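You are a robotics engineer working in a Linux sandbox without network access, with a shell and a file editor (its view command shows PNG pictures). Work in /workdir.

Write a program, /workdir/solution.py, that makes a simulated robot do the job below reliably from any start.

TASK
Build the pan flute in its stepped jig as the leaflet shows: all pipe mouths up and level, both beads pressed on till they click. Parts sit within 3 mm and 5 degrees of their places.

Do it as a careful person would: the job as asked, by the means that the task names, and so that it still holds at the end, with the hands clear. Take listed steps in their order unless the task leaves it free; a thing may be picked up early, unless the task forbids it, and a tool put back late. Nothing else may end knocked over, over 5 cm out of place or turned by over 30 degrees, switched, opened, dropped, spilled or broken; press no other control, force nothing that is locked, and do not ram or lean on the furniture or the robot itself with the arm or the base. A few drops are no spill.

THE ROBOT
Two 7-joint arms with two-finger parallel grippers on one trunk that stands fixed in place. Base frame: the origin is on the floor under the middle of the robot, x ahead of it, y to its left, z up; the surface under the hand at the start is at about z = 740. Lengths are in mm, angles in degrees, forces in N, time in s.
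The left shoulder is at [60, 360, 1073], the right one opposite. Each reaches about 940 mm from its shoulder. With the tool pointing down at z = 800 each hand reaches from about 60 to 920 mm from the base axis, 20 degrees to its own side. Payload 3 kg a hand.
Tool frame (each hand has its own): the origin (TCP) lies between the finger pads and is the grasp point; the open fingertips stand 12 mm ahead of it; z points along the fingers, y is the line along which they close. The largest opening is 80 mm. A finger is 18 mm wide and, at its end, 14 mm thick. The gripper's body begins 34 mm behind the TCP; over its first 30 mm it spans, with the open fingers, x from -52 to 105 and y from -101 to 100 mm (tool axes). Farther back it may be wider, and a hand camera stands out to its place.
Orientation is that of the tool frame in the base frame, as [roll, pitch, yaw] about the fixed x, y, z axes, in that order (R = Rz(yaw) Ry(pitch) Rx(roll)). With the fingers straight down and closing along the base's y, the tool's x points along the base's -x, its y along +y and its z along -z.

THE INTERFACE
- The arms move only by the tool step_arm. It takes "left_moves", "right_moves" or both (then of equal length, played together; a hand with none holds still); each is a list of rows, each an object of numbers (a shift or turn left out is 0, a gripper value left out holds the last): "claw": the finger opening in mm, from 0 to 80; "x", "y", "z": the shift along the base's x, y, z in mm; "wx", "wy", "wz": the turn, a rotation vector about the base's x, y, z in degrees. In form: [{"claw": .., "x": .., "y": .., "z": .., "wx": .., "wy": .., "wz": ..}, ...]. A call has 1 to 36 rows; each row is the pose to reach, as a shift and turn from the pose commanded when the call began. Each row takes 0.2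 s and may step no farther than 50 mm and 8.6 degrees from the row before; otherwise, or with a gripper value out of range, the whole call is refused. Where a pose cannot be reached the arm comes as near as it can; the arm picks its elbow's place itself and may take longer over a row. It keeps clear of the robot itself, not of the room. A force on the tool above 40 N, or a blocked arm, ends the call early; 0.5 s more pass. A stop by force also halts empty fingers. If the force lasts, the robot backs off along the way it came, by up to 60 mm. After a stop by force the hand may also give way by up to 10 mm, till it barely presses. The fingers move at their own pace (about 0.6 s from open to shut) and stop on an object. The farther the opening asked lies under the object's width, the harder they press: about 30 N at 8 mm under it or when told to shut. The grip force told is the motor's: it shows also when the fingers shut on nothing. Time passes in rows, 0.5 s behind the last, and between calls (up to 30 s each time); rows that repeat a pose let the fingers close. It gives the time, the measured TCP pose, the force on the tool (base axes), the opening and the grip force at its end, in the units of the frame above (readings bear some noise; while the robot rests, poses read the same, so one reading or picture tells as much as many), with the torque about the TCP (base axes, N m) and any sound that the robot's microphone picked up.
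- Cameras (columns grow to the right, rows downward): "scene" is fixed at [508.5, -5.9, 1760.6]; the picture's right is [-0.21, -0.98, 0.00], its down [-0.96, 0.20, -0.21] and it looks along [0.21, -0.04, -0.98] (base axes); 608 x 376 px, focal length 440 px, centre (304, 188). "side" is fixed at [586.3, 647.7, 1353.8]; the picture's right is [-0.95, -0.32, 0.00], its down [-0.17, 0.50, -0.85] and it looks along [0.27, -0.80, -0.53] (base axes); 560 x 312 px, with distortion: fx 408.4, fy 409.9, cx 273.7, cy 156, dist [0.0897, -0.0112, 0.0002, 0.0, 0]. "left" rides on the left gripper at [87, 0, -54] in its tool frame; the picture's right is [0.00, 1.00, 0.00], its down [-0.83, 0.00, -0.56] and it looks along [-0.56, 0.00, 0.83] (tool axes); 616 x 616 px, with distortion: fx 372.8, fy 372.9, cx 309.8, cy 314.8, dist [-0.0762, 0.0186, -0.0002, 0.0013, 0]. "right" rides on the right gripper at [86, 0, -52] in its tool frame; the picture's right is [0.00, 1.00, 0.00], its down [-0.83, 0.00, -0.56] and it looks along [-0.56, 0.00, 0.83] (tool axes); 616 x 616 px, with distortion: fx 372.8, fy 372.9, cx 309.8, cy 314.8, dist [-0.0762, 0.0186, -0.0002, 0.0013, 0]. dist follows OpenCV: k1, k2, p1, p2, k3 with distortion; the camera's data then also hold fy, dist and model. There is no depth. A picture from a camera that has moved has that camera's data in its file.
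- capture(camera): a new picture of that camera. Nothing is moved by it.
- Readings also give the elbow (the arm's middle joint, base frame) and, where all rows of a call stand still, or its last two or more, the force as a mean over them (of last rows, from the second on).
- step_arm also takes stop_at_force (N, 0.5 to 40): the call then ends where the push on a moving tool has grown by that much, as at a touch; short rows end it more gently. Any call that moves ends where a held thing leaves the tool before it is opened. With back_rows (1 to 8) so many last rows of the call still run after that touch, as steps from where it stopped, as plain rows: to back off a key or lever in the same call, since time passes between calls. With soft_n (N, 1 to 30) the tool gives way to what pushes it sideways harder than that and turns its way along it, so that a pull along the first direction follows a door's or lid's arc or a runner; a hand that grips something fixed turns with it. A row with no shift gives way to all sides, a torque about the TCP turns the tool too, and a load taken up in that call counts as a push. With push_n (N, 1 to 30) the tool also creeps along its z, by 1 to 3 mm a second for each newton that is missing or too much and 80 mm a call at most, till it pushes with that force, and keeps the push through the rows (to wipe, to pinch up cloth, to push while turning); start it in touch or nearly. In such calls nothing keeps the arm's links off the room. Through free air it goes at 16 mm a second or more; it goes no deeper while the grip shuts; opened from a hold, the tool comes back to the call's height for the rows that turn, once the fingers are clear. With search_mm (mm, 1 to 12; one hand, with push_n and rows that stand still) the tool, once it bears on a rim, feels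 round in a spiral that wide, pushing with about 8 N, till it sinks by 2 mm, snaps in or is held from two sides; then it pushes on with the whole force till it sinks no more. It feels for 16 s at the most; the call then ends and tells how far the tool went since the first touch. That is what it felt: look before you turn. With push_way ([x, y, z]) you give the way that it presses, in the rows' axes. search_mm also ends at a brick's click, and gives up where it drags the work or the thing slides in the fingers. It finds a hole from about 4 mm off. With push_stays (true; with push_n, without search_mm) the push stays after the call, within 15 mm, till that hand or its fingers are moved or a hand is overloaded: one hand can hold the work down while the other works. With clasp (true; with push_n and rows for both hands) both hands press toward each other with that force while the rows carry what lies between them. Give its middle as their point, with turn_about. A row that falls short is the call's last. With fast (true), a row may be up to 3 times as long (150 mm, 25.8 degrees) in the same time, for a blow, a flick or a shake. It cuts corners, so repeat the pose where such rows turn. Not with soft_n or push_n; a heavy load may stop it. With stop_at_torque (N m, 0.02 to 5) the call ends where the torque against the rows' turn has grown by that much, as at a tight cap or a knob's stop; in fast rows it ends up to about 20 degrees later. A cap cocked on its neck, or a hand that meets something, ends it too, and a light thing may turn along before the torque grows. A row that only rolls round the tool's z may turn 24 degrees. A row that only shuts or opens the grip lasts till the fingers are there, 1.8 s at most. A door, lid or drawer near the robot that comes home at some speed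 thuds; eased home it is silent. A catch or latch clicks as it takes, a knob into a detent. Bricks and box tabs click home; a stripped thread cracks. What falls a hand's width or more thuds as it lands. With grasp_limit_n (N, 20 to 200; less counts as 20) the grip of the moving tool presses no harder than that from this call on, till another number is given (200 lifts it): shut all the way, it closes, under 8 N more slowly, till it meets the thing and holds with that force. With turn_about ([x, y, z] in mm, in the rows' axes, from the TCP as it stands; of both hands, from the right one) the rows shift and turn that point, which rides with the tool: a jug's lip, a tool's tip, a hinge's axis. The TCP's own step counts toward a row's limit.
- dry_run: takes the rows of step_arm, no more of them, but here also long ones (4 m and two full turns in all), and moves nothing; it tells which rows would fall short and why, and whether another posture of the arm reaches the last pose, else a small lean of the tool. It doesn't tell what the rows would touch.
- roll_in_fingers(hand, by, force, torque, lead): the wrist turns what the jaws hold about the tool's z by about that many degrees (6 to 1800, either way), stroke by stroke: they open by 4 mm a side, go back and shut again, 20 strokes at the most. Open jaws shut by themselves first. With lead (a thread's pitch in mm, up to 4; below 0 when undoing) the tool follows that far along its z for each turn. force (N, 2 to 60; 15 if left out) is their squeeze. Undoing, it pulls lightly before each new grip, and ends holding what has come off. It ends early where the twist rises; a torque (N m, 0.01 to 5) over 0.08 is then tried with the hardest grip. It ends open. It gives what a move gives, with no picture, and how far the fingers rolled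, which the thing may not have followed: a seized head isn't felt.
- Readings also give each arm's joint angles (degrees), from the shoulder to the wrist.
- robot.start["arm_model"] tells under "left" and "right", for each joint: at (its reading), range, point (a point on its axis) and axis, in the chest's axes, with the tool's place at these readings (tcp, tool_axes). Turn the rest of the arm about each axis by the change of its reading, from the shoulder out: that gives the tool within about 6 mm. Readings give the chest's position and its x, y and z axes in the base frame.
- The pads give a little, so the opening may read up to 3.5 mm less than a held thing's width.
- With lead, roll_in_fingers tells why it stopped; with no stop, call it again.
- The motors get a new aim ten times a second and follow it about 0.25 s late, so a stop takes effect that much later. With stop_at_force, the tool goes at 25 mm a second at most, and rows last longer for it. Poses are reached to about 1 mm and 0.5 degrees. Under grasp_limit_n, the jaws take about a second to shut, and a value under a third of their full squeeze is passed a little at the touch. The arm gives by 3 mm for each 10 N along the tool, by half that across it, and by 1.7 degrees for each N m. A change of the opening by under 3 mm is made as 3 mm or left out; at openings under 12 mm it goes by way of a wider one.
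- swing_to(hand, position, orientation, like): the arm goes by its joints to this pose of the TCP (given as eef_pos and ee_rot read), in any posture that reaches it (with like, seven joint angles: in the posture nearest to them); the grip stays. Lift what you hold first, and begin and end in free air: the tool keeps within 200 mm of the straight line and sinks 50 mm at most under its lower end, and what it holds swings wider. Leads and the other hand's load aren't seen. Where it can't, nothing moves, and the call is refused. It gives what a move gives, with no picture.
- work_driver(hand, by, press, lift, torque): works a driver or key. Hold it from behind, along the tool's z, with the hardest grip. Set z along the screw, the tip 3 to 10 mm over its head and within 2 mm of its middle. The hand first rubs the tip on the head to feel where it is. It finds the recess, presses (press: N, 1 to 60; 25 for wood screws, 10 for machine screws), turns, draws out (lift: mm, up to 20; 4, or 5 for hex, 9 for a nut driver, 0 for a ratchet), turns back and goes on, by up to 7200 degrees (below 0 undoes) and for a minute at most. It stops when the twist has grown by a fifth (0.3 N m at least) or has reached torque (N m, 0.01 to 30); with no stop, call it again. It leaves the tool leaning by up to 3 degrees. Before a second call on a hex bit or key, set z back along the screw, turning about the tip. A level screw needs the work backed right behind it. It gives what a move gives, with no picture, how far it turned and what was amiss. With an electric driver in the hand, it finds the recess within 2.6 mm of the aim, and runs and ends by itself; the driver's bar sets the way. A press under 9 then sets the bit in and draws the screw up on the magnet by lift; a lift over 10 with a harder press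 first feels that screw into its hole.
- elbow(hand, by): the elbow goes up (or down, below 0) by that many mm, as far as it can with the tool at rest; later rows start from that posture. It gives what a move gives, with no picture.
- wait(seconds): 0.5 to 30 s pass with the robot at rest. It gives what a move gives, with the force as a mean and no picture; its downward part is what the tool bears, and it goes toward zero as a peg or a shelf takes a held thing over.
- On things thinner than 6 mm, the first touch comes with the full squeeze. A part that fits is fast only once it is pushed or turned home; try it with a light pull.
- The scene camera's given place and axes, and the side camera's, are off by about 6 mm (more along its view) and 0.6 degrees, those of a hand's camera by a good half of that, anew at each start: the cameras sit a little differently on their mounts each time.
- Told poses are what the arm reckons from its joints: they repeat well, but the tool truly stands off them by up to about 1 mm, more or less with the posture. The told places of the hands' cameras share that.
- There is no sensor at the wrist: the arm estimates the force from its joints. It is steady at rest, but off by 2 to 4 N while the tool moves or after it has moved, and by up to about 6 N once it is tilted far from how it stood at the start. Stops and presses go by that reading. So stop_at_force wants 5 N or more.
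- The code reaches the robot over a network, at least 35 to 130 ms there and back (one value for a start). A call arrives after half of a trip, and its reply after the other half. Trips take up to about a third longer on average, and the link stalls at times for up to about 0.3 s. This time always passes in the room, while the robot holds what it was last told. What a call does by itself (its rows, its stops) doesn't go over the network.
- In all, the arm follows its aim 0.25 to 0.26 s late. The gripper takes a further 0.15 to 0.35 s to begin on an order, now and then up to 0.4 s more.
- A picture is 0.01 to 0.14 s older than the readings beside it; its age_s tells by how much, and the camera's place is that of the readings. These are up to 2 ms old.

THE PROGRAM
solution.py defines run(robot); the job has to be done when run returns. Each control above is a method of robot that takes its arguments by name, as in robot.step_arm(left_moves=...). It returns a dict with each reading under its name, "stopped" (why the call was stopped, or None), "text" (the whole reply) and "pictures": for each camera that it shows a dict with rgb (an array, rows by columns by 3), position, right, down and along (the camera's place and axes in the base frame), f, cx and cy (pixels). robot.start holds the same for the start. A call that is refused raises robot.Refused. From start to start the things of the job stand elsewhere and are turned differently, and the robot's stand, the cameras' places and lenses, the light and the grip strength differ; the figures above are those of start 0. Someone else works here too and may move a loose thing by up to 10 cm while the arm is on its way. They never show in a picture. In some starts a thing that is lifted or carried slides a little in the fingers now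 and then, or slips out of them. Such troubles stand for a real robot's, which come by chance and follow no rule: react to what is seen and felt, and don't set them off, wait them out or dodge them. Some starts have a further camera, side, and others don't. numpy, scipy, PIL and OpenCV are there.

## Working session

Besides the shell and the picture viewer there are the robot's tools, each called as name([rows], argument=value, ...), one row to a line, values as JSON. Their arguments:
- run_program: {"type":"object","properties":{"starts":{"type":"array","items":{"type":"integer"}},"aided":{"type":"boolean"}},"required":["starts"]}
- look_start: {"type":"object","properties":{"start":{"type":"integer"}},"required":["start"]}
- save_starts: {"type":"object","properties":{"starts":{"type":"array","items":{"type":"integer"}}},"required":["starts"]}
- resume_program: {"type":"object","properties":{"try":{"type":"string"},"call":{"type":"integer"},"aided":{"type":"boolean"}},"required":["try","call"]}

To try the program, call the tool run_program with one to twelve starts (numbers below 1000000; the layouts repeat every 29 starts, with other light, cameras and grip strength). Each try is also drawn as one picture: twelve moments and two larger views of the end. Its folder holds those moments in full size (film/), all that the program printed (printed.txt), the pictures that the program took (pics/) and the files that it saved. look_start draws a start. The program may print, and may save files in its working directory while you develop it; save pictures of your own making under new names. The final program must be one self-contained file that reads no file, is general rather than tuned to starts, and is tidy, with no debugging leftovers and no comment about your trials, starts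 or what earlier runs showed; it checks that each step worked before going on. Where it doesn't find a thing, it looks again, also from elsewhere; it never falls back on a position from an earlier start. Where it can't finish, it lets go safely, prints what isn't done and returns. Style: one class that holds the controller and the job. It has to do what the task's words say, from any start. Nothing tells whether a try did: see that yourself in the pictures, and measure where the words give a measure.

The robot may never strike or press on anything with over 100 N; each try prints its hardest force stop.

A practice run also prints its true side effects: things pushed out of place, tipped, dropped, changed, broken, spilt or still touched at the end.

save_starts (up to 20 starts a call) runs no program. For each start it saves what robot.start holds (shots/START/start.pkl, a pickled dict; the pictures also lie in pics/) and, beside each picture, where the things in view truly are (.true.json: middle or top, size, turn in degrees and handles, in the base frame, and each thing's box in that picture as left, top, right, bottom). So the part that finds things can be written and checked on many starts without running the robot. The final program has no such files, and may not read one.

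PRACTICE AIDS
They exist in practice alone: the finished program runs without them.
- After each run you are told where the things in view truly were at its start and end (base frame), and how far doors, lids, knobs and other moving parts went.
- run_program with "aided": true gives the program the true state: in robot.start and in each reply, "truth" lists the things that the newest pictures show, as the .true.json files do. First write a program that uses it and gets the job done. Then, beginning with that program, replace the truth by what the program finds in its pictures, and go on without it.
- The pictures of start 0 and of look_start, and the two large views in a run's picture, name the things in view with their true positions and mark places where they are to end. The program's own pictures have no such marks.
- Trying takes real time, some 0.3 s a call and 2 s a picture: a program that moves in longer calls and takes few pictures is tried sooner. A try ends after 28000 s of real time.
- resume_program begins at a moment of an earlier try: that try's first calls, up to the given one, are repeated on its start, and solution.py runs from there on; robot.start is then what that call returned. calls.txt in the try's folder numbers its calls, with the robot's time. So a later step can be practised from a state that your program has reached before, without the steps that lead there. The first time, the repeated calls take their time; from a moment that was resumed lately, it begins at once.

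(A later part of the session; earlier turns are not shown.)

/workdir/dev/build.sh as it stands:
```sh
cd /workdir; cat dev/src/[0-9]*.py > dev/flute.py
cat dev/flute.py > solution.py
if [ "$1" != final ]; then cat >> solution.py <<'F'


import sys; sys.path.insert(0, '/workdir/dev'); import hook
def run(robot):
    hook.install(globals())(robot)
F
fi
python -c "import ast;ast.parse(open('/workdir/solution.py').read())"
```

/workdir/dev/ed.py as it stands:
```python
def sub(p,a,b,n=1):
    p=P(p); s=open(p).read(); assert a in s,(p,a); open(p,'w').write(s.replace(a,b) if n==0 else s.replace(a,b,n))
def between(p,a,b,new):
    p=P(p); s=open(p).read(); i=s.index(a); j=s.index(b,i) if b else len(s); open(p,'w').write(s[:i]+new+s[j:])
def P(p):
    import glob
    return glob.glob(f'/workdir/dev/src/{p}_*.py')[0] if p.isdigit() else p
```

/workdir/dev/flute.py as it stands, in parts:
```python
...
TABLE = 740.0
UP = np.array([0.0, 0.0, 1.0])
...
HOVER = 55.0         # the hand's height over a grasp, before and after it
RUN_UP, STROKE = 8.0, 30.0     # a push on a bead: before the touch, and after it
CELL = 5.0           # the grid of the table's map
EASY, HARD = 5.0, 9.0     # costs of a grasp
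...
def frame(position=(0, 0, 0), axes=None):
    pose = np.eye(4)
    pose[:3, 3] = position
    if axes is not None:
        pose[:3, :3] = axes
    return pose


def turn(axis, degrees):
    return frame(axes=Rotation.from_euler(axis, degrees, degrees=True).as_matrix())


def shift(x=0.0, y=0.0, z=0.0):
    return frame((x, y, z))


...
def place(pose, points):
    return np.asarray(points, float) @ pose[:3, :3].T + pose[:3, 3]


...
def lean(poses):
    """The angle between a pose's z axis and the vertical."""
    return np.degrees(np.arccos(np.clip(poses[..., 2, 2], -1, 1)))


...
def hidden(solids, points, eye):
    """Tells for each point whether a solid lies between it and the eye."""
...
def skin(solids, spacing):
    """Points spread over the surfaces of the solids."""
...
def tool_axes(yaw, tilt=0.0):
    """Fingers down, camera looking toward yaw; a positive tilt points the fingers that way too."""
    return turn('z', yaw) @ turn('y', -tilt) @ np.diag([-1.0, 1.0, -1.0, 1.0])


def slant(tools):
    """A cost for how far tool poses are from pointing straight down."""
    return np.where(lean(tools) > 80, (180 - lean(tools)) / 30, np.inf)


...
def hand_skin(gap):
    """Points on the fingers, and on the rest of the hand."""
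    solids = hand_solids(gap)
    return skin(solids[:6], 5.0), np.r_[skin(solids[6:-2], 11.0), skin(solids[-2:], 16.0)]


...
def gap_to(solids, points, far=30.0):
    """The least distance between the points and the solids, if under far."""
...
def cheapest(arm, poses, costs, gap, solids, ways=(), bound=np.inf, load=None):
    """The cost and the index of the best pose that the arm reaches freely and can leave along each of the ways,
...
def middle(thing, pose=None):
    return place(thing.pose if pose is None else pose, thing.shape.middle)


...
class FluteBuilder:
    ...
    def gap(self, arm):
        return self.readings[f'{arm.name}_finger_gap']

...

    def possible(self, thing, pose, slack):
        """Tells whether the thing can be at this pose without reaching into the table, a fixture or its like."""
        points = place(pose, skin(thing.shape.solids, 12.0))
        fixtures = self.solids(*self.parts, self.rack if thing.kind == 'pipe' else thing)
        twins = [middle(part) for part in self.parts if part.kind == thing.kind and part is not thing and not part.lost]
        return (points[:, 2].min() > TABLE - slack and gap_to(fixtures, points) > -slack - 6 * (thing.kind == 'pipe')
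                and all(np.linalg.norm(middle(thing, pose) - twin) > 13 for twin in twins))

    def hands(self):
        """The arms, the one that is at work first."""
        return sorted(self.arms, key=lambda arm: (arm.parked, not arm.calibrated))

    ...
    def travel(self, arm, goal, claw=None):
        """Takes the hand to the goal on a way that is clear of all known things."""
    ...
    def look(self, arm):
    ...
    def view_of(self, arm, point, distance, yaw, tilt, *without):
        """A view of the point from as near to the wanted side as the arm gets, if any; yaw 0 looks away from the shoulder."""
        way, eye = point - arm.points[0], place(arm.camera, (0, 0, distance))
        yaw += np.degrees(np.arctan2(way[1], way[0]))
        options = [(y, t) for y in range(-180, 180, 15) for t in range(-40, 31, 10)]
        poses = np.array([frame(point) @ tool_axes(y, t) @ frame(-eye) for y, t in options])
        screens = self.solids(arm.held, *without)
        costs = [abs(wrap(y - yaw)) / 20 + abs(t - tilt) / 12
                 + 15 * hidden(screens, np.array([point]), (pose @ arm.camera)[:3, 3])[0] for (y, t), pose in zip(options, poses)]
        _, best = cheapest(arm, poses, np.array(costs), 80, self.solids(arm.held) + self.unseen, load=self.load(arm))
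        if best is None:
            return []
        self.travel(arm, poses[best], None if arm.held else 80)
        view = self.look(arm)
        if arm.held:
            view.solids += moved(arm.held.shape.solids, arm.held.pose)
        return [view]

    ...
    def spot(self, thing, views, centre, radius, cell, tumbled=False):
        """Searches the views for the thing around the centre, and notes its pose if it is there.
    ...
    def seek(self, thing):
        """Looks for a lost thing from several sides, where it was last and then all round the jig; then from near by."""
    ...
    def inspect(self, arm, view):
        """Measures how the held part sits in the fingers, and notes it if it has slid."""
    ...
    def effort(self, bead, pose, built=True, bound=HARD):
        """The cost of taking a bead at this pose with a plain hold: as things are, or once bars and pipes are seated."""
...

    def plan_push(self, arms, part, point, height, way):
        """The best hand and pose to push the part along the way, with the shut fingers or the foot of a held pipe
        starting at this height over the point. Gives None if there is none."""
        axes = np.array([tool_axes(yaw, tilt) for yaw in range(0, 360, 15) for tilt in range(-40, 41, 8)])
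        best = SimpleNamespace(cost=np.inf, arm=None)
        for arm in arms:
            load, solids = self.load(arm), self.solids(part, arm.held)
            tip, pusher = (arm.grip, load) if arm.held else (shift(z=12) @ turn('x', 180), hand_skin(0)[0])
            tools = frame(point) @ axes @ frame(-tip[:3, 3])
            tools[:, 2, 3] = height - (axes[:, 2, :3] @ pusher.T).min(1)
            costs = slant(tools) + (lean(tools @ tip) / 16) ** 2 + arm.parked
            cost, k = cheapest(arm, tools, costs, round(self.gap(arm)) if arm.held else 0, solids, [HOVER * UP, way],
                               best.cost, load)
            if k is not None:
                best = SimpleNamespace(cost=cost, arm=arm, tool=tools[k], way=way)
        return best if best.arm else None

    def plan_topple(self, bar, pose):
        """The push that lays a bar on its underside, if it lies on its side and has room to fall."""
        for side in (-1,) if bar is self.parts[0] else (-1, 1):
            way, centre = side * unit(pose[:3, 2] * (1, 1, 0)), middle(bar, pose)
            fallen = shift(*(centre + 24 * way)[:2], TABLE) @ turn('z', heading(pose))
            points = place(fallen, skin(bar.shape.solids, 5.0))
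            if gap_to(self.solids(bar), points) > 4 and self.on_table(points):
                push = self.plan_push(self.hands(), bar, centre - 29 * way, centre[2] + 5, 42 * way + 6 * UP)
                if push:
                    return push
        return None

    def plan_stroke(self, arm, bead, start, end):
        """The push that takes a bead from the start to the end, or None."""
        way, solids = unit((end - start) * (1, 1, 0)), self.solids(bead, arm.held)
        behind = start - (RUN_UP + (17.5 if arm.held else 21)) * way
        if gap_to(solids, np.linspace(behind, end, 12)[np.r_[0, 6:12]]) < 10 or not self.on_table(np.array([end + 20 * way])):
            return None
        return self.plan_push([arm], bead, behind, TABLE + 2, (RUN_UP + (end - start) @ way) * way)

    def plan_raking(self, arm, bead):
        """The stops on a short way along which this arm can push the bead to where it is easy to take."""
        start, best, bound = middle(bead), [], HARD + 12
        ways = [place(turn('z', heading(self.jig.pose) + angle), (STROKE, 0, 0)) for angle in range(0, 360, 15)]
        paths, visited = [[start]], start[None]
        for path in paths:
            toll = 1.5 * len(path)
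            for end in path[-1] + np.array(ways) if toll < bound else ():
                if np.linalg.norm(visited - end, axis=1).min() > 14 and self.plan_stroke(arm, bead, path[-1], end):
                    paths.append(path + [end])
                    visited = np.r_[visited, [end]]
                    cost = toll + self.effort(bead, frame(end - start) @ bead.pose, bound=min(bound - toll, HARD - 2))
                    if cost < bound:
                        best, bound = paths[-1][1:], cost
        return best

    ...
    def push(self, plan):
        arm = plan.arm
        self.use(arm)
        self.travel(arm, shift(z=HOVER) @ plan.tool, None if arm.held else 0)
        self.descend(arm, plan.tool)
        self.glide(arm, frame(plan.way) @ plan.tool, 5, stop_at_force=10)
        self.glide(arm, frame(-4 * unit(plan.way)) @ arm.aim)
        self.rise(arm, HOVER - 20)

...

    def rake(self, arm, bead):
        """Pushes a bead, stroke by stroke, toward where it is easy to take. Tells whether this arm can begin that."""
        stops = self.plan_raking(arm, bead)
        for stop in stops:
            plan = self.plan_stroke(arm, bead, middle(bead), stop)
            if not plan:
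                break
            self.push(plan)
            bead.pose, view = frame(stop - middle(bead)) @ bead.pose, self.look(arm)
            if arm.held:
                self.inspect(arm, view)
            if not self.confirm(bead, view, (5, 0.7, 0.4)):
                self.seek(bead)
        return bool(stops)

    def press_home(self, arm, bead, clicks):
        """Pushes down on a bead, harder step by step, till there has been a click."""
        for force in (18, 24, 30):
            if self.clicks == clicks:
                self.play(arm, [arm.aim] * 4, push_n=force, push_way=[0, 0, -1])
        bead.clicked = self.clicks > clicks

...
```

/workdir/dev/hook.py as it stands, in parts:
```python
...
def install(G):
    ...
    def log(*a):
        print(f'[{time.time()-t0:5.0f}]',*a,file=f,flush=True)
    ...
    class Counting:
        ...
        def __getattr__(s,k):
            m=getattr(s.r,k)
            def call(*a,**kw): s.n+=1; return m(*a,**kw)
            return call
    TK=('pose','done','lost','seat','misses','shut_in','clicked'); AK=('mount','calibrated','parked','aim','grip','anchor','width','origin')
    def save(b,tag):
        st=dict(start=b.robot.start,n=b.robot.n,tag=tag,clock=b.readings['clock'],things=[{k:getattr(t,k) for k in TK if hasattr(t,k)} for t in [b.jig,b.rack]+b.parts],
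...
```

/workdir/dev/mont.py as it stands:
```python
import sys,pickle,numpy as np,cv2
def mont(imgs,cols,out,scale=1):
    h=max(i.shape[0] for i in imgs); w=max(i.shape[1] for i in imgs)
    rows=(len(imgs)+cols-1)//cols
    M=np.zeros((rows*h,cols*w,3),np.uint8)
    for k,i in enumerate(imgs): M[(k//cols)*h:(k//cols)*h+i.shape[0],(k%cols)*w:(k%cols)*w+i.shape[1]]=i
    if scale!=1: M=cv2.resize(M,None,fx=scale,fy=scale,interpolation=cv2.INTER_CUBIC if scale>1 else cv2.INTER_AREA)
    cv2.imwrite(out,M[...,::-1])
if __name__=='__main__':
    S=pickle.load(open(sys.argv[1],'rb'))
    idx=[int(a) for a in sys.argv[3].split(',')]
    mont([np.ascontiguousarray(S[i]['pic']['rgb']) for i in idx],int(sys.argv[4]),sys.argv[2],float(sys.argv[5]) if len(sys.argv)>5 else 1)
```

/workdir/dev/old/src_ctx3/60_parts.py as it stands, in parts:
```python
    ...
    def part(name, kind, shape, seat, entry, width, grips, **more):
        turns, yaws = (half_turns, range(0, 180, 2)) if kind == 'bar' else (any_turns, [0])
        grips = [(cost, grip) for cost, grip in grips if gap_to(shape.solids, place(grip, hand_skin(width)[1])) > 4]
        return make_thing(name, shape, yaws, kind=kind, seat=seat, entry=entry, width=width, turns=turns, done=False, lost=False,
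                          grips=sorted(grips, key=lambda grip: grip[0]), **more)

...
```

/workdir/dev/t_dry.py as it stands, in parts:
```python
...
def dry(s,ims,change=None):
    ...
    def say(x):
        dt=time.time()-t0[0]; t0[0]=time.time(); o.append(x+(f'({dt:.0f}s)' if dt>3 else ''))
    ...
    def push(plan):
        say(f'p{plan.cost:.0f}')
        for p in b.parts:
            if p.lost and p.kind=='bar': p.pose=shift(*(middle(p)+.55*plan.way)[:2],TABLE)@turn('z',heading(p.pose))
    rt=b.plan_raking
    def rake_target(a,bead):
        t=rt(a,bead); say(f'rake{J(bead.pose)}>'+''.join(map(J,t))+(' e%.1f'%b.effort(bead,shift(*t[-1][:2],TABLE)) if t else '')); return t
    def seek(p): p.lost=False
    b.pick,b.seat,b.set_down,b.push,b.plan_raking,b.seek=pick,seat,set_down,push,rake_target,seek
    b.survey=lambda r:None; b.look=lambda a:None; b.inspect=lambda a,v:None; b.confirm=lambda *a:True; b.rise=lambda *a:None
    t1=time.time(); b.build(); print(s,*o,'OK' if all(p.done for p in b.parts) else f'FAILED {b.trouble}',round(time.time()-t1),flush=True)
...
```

```bash
cd /workdir; cat dev/src/30_edges.py dev/src/40_search.py; cat dev/show.py
```

```text
# ---------------------------------------------------------------- fitting shapes to pictures

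NUDGES = [from_twist(0.01 * axis) for axis in np.eye(6)]


def make_view(picture):
    """A picture with its lens, its told place and its gradients."""
    axes = Rotation.from_matrix(np.array([picture['right'], picture['down'], picture['along']]).T).as_matrix()
    rgb = np.asarray(picture['rgb'], np.float32)
    smooth = cv2.GaussianBlur(rgb, (0, 0), 0.7)
    return SimpleNamespace(
        rgb=rgb, pose=frame(picture['position'], axes), solids=[], tint=None,
        focal=np.array([picture['f'], picture.get('fy', picture['f'])]),
        centre=np.array([picture['cx'], picture['cy']]), dist=np.array(picture.get('dist', np.zeros(5)), float),
        along_u=cv2.Scharr(smooth, -1, 1, 0, scale=1 / 32), along_v=cv2.Scharr(smooth, -1, 0, 1, scale=1 / 32))


def project(view, points):
    """Pixels of points in the base frame; those behind or far beside the camera land outside the picture."""
    local = (points - view.pose[:3, 3]) @ view.pose[:3, :3]
    x, y = local[..., 0] / np.maximum(local[..., 2], 1e-3), local[..., 1] / np.maximum(local[..., 2], 1e-3)
    r2 = np.minimum(x * x + y * y, 2.5)
    k1, k2, p1, p2, k3 = view.dist
    radial = 1 + r2 * (k1 + r2 * (k2 + r2 * k3))
    bent = np.stack([x * radial + 2 * p1 * x * y + p2 * (r2 + 2 * x * x),
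                     y * radial + p1 * (r2 + 2 * y * y) + 2 * p2 * x * y], -1)
    return np.where((r2 < 2.5)[..., None], bent * view.focal + view.centre, -1e3)


def in_picture(view, pixels, border=4):
    return ((pixels > border) & (pixels < np.array(view.rgb.shape[1::-1]) - 1 - border)).all(-1)


def sample(image, pixels):
    return cv2.remap(image, pixels.astype(np.float32), None, cv2.INTER_LINEAR, borderMode=cv2.BORDER_REPLICATE)


def outline(shape, eye):
    """The shape's edge samples as seen from the eye (in the shape's frame), with the flanks of its round parts."""
    rows = [shape.edges]
    for x, y, radius, z0, z1 in shape.flanks:
        way = eye[:2] - (x, y)
        if np.hypot(*way) > 1.3 * radius:
            for side in (-1, 1):
                angle = np.arctan2(way[1], way[0]) + side * np.arccos(radius / np.hypot(*way))
                out = np.array([np.cos(angle), np.sin(angle), 0])
                foot = (x, y, 0) + radius * out
                rows.append(line(foot + (0, 0, z0), foot + (0, 0, z1), out, spacing=shape.spacing))
    edges = np.concatenate(rows)
    sight = unit(eye - edges[:, :3])
    return edges[(sight * edges[:, 9:12]).sum(1) >= edges[:, 12]]


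def edge_evidence(view, shape, pose, pivot, others, spread):
    """Looks across each visible edge of the shape for steps in colour, as far as the pose may be off."""
    eye = view.pose[:3, 3]
    edges = outline(shape, place(inverse(pose), eye))
    points = place(pose, edges[:, :3])
    pixels = project(view, points)
    tangent = project(view, place(pose, edges[:, :3] + 0.1 * edges[:, 3:6])) - pixels
    seen = in_picture(view, pixels) & (np.linalg.norm(tangent, axis=1) > 5 / np.linalg.norm(points - eye, axis=1))
    seen[seen] = ~hidden(moved(shape.solids, pose) + others + view.solids,
                         place(pose, edges[seen, :3] + edges[seen, 6:9]), eye)
    if seen.sum() < 4:
        return None
    edges, pixels, tangent = edges[seen], pixels[seen], unit(tangent[seen])
    normal = tangent[:, ::-1] * (1, -1)
    nudged = np.stack([place(pose @ pivot @ step @ inverse(pivot), edges[:, :3]) for step in NUDGES], 1)
    slope = ((project(view, nudged) - pixels[:, None]) * normal[:, None]).sum(2) / 0.01
    reach = int(np.clip(2.5 * np.linalg.norm(slope * spread, axis=1).max() + 4, 5, 60))
    steps = np.arange(-reach, reach + 0.25, 0.5)
    track = pixels[:, None] + steps[None, :, None] * normal[:, None]
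    du, dv = (sum(sample(g, track + k * tangent[:, None]) for k in (-1.2, 0, 1.2)) / 3 for g in (view.along_u, view.along_v))
    across = np.linalg.norm(du * normal[:, :1, None] + dv * normal[:, 1:, None], axis=2)
    askew = np.linalg.norm(du * tangent[:, :1, None] + dv * tangent[:, 1:, None], axis=2)
    before, here, after = across[:, :-2], across[:, 1:-1], across[:, 2:]
    clean = np.maximum(here - 1.5 * askew[:, 1:-1] - 1.5, 0)
    strength = np.where((here > before) & (here >= after) & in_picture(view, track[:, 1:-1], 2), clean / (clean + 9), 0)
    offset = steps[1:-1] + 0.25 * (after - before) / np.maximum(2 * here - before - after, 1e-6)
    best = np.argsort(-strength, axis=1)[:, :8]
    pad = ((0, 0), (0, 8 - best.shape[1]))
    return SimpleNamespace(slope=slope, pixels=pixels, normal=normal, edges=edges,
                           offset=np.pad(np.take_along_axis(offset, best, 1), pad),
                           strength=np.pad(np.take_along_axis(strength, best, 1), pad))


def settle(evidence, twist, prior, spread, widths):
    """Pulls the edges onto the nearest colour steps. Gives the twist, its score and its information matrix."""
    slope, offset, strength = evidence
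    for width in widths:
        miss = offset - (slope @ twist)[:, None]
        pull = strength * np.exp(-0.5 * (miss / width) ** 2)
        total = pull.sum(1)
        weight = total / (total + 0.15) * strength.max(1) / (EDGE_NOISE ** 2 + 0.3 * width ** 2)
        information = slope.T @ (slope * weight[:, None])
        aim = (pull * miss).sum(1) / (total + 1e-9)
        twist = twist + np.linalg.solve(information + np.diag(spread ** -2.0),
                                        slope.T @ (weight * aim) + (prior - twist) / spread ** 2)
    return twist, pull.max(1).sum() - 0.5 * (((twist - prior) / spread) ** 2).sum(), information


def fit(views, shape, guess, spread, others=(), pivot=np.eye(4)):
    """The pose near the guess at which the shape's edges match best. spread: mm and degrees in the pivot's frame."""
    spread, others, pose = np.array(spread, float), list(others), guess
    result = SimpleNamespace(pose=guess, support=0.0, count=0, information=np.zeros((6, 6)))
    for stage in range(3):
        found = [edge_evidence(v, shape, pose, pivot, others, spread * (stage == 0)) for v in views]
        found = [e for e in found if e is not None]
        if not found:
            return result
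        evidence = [np.concatenate([getattr(e, key) for e in found]) for key in ('slope', 'offset', 'strength')]
        slope, offset, strength = evidence
        prior = to_twist(inverse(pose @ pivot) @ guess @ pivot)
        if stage == 0:
            width = np.clip(np.sqrt(((slope * spread) ** 2).sum(1).mean()) / 5, 1.0, 3.0)
            table = (strength[:, None] * np.exp(-0.5 * ((offset[:, None] - np.arange(-64, 65)[:, None]) / width) ** 2)).max(2)
            trials = np.r_[np.zeros((1, 6)), np.random.default_rng(0).normal(size=(3000, 6))] * spread
            scores = table[np.arange(len(slope)), np.clip(np.rint(trials @ slope.T).astype(int) + 64, 0, 128)].sum(1)
            starts, widths = trials[np.r_[0, np.argsort(-scores)[:10]]], np.geomspace(1.3 * width, 0.9, 8)
        else:
            starts, widths = np.zeros((1, 6)), np.geomspace(1.2, 0.7, 5)
        twist, _, information = max((settle(evidence, t, prior, spread, widths) for t in starts), key=lambda r: r[1])
        pose = from_twist(to_twist(pose @ pivot @ from_twist(twist) @ inverse(pivot)))
    hit = (strength * (abs(offset - (slope @ twist)[:, None]) < 1.2)).max(1)
    return SimpleNamespace(pose=pose, support=float(np.minimum(hit / 0.35, 1).mean()), count=len(hit), information=information)


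# ---------------------------------------------------------------- searching pictures by colour

def log_colours(rgb):
    logs = np.log(rgb + 8.0)
    return np.stack([logs.mean(-1), logs[..., 0] - logs[..., 1], logs[..., 2] - logs[..., 1]], -1)


def tint(view):
    """The picture's colours against those of the table top in it."""
    if view.tint is None:
        colours = log_colours(cv2.GaussianBlur(view.rgb, (0, 0), 0.8))
        pixels = colours[::4, ::4].reshape(-1, 3)
        pixels = pixels[pixels[:, 0] > np.percentile(pixels[:, 0], 25)]
        wood = np.array([0.31, -0.36])
        for width in (0.12, 0.1, 0.08, 0.06, 0.05, 0.05):
            weight = np.exp(-0.5 * (((pixels[:, 1:] - wood) / width) ** 2).sum(1)) + 1e-12
            wood = weight @ pixels[:, 1:] / weight.sum()
        view.tint = (colours - np.r_[weight @ pixels[:, 0] / weight.sum(), wood]).astype(np.float32)
    return view.tint


def likeness(colours, name):
    wanted = np.array(COLOURS[name], np.float32)
    return 1 / (1 + (((colours - wanted[:3]) / wanted[3:]) ** 2).sum(-1) / 6) ** 2


def resemblance(views, marks, pose, others):
    """How well the colours at the marks agree with a thing at this pose, up to 1."""
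    score = 0.0
    for name, weight, points in marks:
        points, values = place(pose, points), []
        for view in views:
            pixels = project(view, points)
            seen = in_picture(view, pixels, 1) & ~hidden(others + view.solids, points, view.pose[:3, 3])
            values += list(likeness(sample(tint(view), pixels[None])[0], name)[seen])
        score += weight * (np.mean(values) if values else UNSEEN)
    return score / sum(weight for _, weight, _ in marks if weight > 0)


def colour_map(views, name, points, others):
    """The mean likeness to the colour at a grid of points, over the views that show them."""
    total, count = 0.0, 0
    for view in views:
        pixels = project(view, points)
        seen = in_picture(view, pixels, 1)
        seen[seen] = ~hidden(others + view.solids, points[seen], view.pose[:3, 3])
        total, count = total + seen * likeness(sample(tint(view), pixels), name), count + seen
    return np.where(count > 0, total / np.maximum(count, 1), UNSEEN).astype(np.float32)


def table_grid(centre, cells, cell):
    steps = np.arange(-cells, cells + 1) * cell
    return np.stack(np.meshgrid(steps + centre[0], steps + centre[1], [TABLE], indexing='ij'), -1)[:, :, 0]


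def search(views, rests, centre, radius, cell, others, count):
    """Slides each rest's marks over the table around the centre. Gives the best as (score, rest, place on the table)."""
    extent = int(max(np.hypot(*points[:, :2].T).max() for rest in rests for _, _, points in rest.marks) / cell) + 2
    ground = table_grid(centre, int(radius / cell) + extent, cell)
    inner = ground[extent:-extent, extent:-extent]
    layer = lru_cache(maxsize=None)(lambda name, z: colour_map(views, name, ground + z * UP, others))
    size, places = len(inner), []
    for rest in rests:
        best, best_yaw = np.full((size, size), -9.0, np.float32), np.zeros((size, size))
        for yaw in rest.yaws:
            score = np.zeros((size, size), np.float32)
            for name, weight, points in rest.marks:
                for (i, j), z in zip(np.rint(place(turn('z', yaw), points)[:, :2] / cell).astype(int) + extent, points[:, 2]):
                    score += np.float32(weight / len(points)) * layer(name, round(z))[i:i + size, j:j + size]
            best_yaw[score > best] = yaw
            best = np.maximum(best, score)
        best /= sum(weight for _, weight, _ in rest.marks if weight > 0)
        for _ in range(count):
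            at = np.unravel_index(best.argmax(), best.shape)
            places.append((float(best[at]), rest, frame(inner[at]) @ turn('z', best_yaw[at])))
            best[np.linalg.norm(inner - inner[at], axis=-1) < max(16, 0.5 * extent * cell)] = -9
    return sorted(places, key=lambda found: -found[0])[:count]


import sys,pickle,numpy as np,cv2
sys.path.insert(0,'/workdir/dev')
from mont import mont
def draw(v,k,sc=1,fits=True):
    im=cv2.resize(v['rgb'],None,fx=sc,fy=sc,interpolation=cv2.INTER_CUBIC) if sc!=1 else v['rgb'].copy()
    last={}
    for f in v.get('fits',[]): last[f[0]]=f
    for name,pose,sup,px,ok in (last.values() if fits else []):
        for p,g in zip(px,ok): cv2.circle(im,tuple(int(a) for a in ((p+.5)*sc-.5)*16),11,(0,255,0) if g else (255,0,0),-1,cv2.LINE_AA,4)
    cv2.putText(im,f"#{k} {v['arm'][0]}",(5,22),0,.7,(0,255,255),2)
    return im
if __name__=='__main__':
    D=pickle.load(open(f'/workdir/runs/{sys.argv[1]}/views.pkl','rb'))['views']
    idx=[]
    for a in sys.argv[2].split(','):
        idx+= list(range(int(a.split('-')[0]),min(int(a.split('-')[1])+1,len(D)))) if '-' in a else [int(a)]
    sc=float(sys.argv[4]) if len(sys.argv)>4 else 1
    mont([draw(D[i],i,max(sc,1),len(sys.argv)<6) for i in idx],int(sys.argv[3]),'/workdir/v/m.png',min(sc,1))
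```

```bash
cd /workdir; python dev/show.py 018_start3 20,21,22,23,24,25 3 0.9
```

```text
(no output)
```

View /workdir/v/m.png

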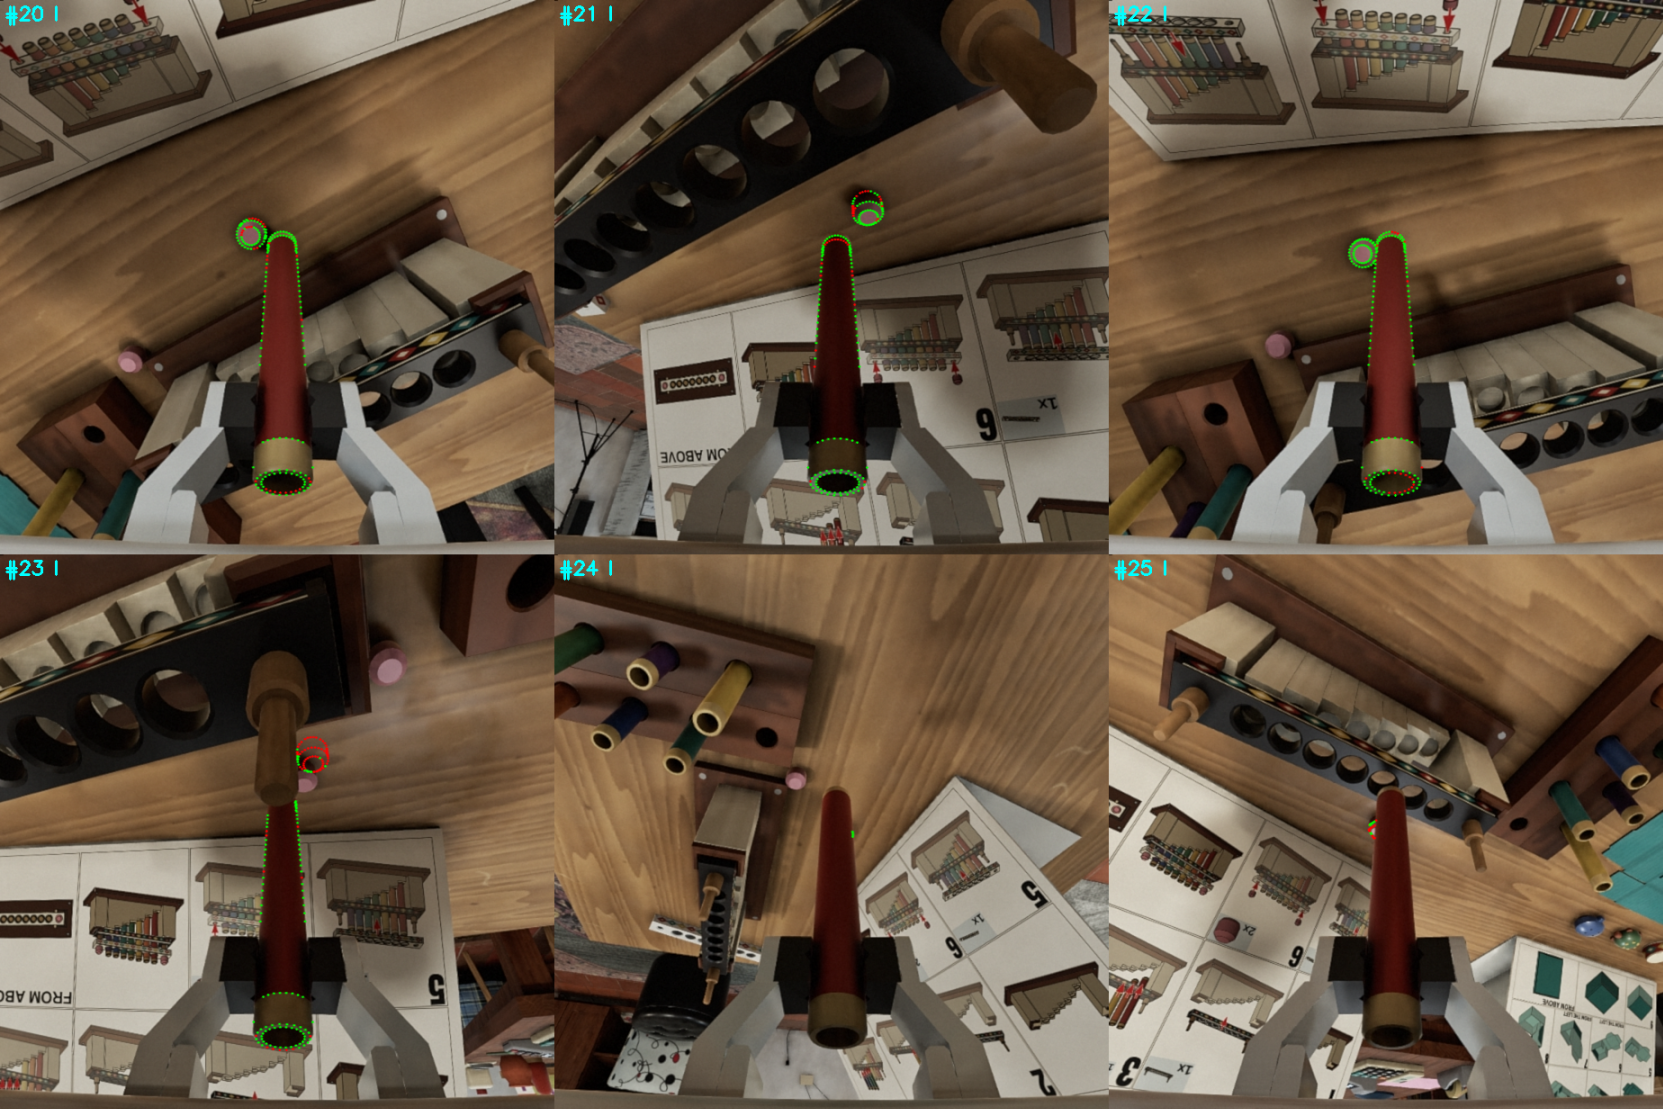

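```bash
cd /workdir; cat > dev/e1.py <<'E'
from ed import *
sub('00',"RUN_UP, STROKE = 8.0, 30.0     # a push on a bead: before the touch, and after it","RUN_UP, STROKE = 7.0, 15.0     # a push on a bead: before the touch, and after it")
between('70',"    def possible(","    def hands(",'''    def possible(self, thing, pose, slack):
        """Tells whether the thing can rest at this pose: on something, but not in the table, a fixture or its like."""
        points = place(pose, skin(thing.shape.solids, 12.0))
        fixtures = self.solids(*self.parts, self.rack if thing.kind == 'pipe' else thing)
        twins = [part for part in self.parts if part.kind == thing.kind and part is not thing and not part.lost]
        height = points[:, 2].min() - TABLE
        return (height > -slack and min(height, gap_to(self.solids(thing, *self.parts[-2:]), points)) < slack
                and gap_to(fixtures, points) > -slack - 6 * (thing.kind == 'pipe')
                and all(np.linalg.norm(middle(thing, pose) - middle(twin)) > 13 for twin in twins))

''')
sub('70',"        way, eye = point - arm.points[0], place(arm.camera, (0, 0, distance))\n",
"        aside = 0.4 * distance if arm.held else 0\n        way, eye = point - arm.points[0], place(arm.camera, (aside, -aside / 2, distance))\n")
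between('70',"    def plan_push(","    def plan_topple(",'''    def plan_push(self, arms, part, point, height, way):
        """The best hand and pose to push the part along the way, with the shut fingers or the foot of a held pipe
        starting at this height over the point. Gives None if there is none."""
        axes = np.array([tool_axes(yaw, tilt) for yaw in range(0, 360, 15) for tilt in range(-40, 41, 8)])
        best = SimpleNamespace(cost=np.inf, arm=None)
        for arm in arms:
            load, solids = self.load(arm), self.solids(part, arm.held)
            tip, pusher = (arm.grip @ shift(z=6), load) if arm.held else (shift(z=12) @ turn('x', 180), hand_skin(0)[0])
            tools = frame(point) @ axes @ frame(-tip[:3, 3])
            tools[:, 2, 3] = height - (axes[:, 2, :3] @ pusher.T).min(1)
            eyes = (tools @ arm.camera)[:, :3, 3] + way + (HOVER - 20) * UP
            costs = slant(tools) + (lean(tools @ tip) / 16) ** 2 + arm.parked + 4 * hidden(solids, eyes, middle(part) + way)
            costs += np.linalg.norm(tools[:, :3, 0] - arm.aim[:3, 0], axis=1)
            cost, k = cheapest(arm, tools, costs, round(self.gap(arm)) if arm.held else 0, solids, [(HOVER - 20) * UP, way],
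                               best.cost, load)
            if k is not None:
                best = SimpleNamespace(cost=cost, arm=arm, tool=tools[k], way=way)
        return best if best.arm else None

''')
sub('70',"(STROKE, 0, 0)) for angle","(2 * STROKE, 0, 0)) for angle")
sub('70',"        self.travel(arm, shift(z=HOVER) @ plan.tool, None if arm.held else 0)","        self.travel(arm, shift(z=HOVER - 20) @ plan.tool, None if arm.held else 0)")
between('70',"    def rake(","    def press_home(",'''    def nudge(self, arm, bead, toward):
        """Pushes a bead by one short stroke and looks where it went. Tells whether this arm can do that."""
        step = (toward - middle(bead)) * (1, 1, 0)
        step *= min(1, STROKE / np.linalg.norm(step))
        plan = self.plan_stroke(arm, bead, middle(bead), middle(bead) + step)
        if plan:
            self.push(plan)
            bead.pose, view = frame(step) @ bead.pose, self.look(arm)
            if arm.held:
                self.inspect(arm, view)
            bead.lost = lean(bead.pose) > 20 or not self.spot(bead, [view], middle(bead), 16, 2.0)
            if bead.lost:
                self.seek(bead)
        return bool(plan)

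    def rake(self, arm, bead):
        """Pushes a bead toward where it is easy to take. Tells whether this arm has moved it."""
        stops, strokes, plans = [], 0, 0
        while strokes < 40 and plans < 4 and (stops or self.effort(bead, bead.pose) > HARD - 2):
            if not stops:
                stops, plans = self.plan_raking(arm, bead), plans + 1
            if not stops:
                break
            distances = np.linalg.norm((np.array(stops) - middle(bead))[:, :2], axis=1)
            if distances[0] < (4 if len(stops) == 1 else 9) or distances.argmin() > 0:
                stops.pop(0)
            elif self.nudge(arm, bead, stops[0]):
                strokes += 1
            else:
                stops = []
        return strokes > 0

''')
E
cd dev; python e1.py; cd ..
python - <<'E'
import sys; sys.path.insert(0,'/workdir/dev')
from ed import *
sub('/workdir/dev/hook.py',"            def call(*a,**kw): s.n+=1; return m(*a,**kw)","""            def call(*a,**kw):
                s.n+=1; r=m(*a,**kw)
                if k=='capture' and r.get('truth'): log('    TRUE',*[f"{t['name']}:{np.round(t.get('middle',t.get('top')),1)}" for t in r['truth'] if any(w in t['name'] for w in ('bead','red'))])
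                return r""")
E
head -c 700 start0/pics/000_scene.json; ls shots/3/pics | head; head -c 900 shots/3/pics/*scene*.true.json; sh dev/build.sh
```

```text
{"position": [508.5, -5.9, 1760.6], "right": [-0.206, -0.9786, 0.0], "down": [-0.956, 0.2012, -0.2136], "along": [0.209, -0.044, -0.9769], "f": 440.2, "cx": 304.0, "cy": 188.0, "age_s": 0.039}000_left.json
000_left.png
000_left.true.json
000_right.json
000_right.png
000_right.true.json
000_scene.json
000_scene.png
000_scene.true.json
000_side.json
{"time_s": 0.0, "things": [{"name": "pegged flute bar", "centre": [626.0, 35.0, 767.0], "size": [208.0, 28.0, 54.0], "yaw": -36.0, "tilt": 0, "foot_top_z": [740.0, 794.0], "box": [275, 194, 346, 280]}, {"name": "upper flute bar", "centre": [745.0, -251.0, 747.0], "size": [208.0, 28.0, 14.0], "yaw": 161.0, "tilt": 0, "foot_top_z": [740.0, 754.0], "box": [259, 79, 338, 137]}, {"name": "flute pipe", "centre": [785.0, 148.0, 812.0], "size": [16.0, 16.0, 135.0], "yaw": -90.0, "tilt": 0, "foot_top_z": [745.0, 880.0], "box": [203, 242, 221, 265]}, {"name": "flute pipe", "centre": [635.0, 148.0, 805.0], "size": [16.0, 16.0, 120.0], "yaw": -90.0, "tilt": 0, "foot_top_z": [745.0, 865.0], "box": [283, 269, 292, 288]}, {"name": "flute pipe", "centre": [760.0, 192.0, 798.0], "size": [16.0, 16.0, 107.0], "yaw": -90.0, "tilt": 0, "foot_top_z": [745.0, 852.0], "box": [209, 273, 224, 290]}, {"name": "flu
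```

```bash
cd /workdir; python - <<'E'
import sys; sys.path.insert(0,'/workdir/dev')
from ed import *
sub('/workdir/dev/hook.py',"""*[f"{t['name']}:{np.round(t.get('middle',t.get('top')),1)}" for t in r['truth'] if any(w in t['name'] for w in ('bead','red'))])""",
"""*[f"{t['name'][-4:]}{t['size'][2]:.0f}:{t['centre']}/{t['tilt']}".replace('.0','').replace(' ','') for t in r['truth'] if 'bead' in t['name'] or t['tilt']])""")
sub('/workdir/dev/t_dry.py',"b.confirm=lambda *a:True;","b.confirm=b.spot=lambda *a:True;")
sub('/workdir/dev/t_dry.py',"        say(f'p{plan.cost:.0f}')\n","        say(f'p{plan.cost:.0f}'); plan.arm.aim=plan.tool\n")
E
export OMP_NUM_THREADS=1 OPENBLAS_NUM_THREADS=1; (python dev/t_dry.py v/a.png 3 12 19 > v/a.txt 2>&1 &  python dev/t_dry.py v/b.png 0 22 25 > v/b.txt 2>&1; wait); cat v/a.txt v/b.txt
```

```text
3 peg:1r-0 red:2l+0 rake[26,73]>[0,88][-21,109][-47,124][-77,124][-107,124][-136,116][-165,108][-194,101][-215,79] e2.1(18s) p8 p6 p6 p4 p5 p4 p6 p5 p4 p4 p4 p3 p3 p2 p2 p2 p2 p2 rake[-133,51]>[-125,80][-155,80][-185,80] e3.6(12s) p1 p3 p2 p2 p2 p1 ora:1l+8 yel:2l+8 gre:2l+16 tea:3l+16 blu:2r+8 pur:3r+24 upp:3r-0 fir:8l-8r-5 sec:15l-16 OK 36
12 peg:5r+16 red:3l+16 rake[-109,75]>[-135,90][-161,105][-190,98][-212,76][-238,61][-264,46][-279,20] e0.7(15s) p10 p6 p4 p3 p3 p3 p2 p2 p1 p2 p1 ora:5r+24 yel:6l+24 gre:4r+24 tea:8r+32(4s) blu:3r+24 pur:7r-40 upp:5r-24 fir:3r+8 sec:9l-16 OK 30
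19 peg:1r+0 red:2l+8 rake[-19,66]>[-48,74][-77,81][-102,66][-132,66][-161,74][-190,66][-220,66] e2.8(15s) p7 p7 p7 p9 p4 p5 p3 p2 p1 p1 p1 p1 p1 p1 ora:2r-0 yel:3r-32 gre:1r-0 tea:2r+16 blu:1r-0 pur:1r+16 upp:1r-0 fir:6l-8 sec:2r+0 OK 18
0 peg:2r+0 red:2l+8 rake[-203,144]>[-229,129][-244,103][-259,77] e1.8(11s) p4 p2 p2 p2 p1 p1 ora:2r-0 yel:3r-32 gre:1r-0 tea:2r+16 blu:1r-0 pur:1r+16 upp:1r+0 fir:1r+0 sec:5l+8 OK 14
22 fir:2l-0(6s) ->[-31,-190]lean0/15 peg:0l+0 red:1l+8 rake[-300,-1]>[-274,14][-266,43][-245,64][-219,79] e0.8(7s) p4 p2 p4 p4 p3 ora:1l-0 yel:2l+16 gre:1l+0 tea:1l-0 blu:1l-0 pur:1l+8 upp:1l-0 fir:1l-0 sec:8r-16 OK 15
25 peg:1r+0 red:0r+0 rake[103,65]>[133,65][163,65] e1.2(5s) p1 p1 p2 p2 ora:1r+0 yel:1r-0 gre:1r+8 tea:1r-0 blu:1r-0 pur:1r-0 upp:1r+0 fir:1r-0 sec:4l-8 OK 10
```

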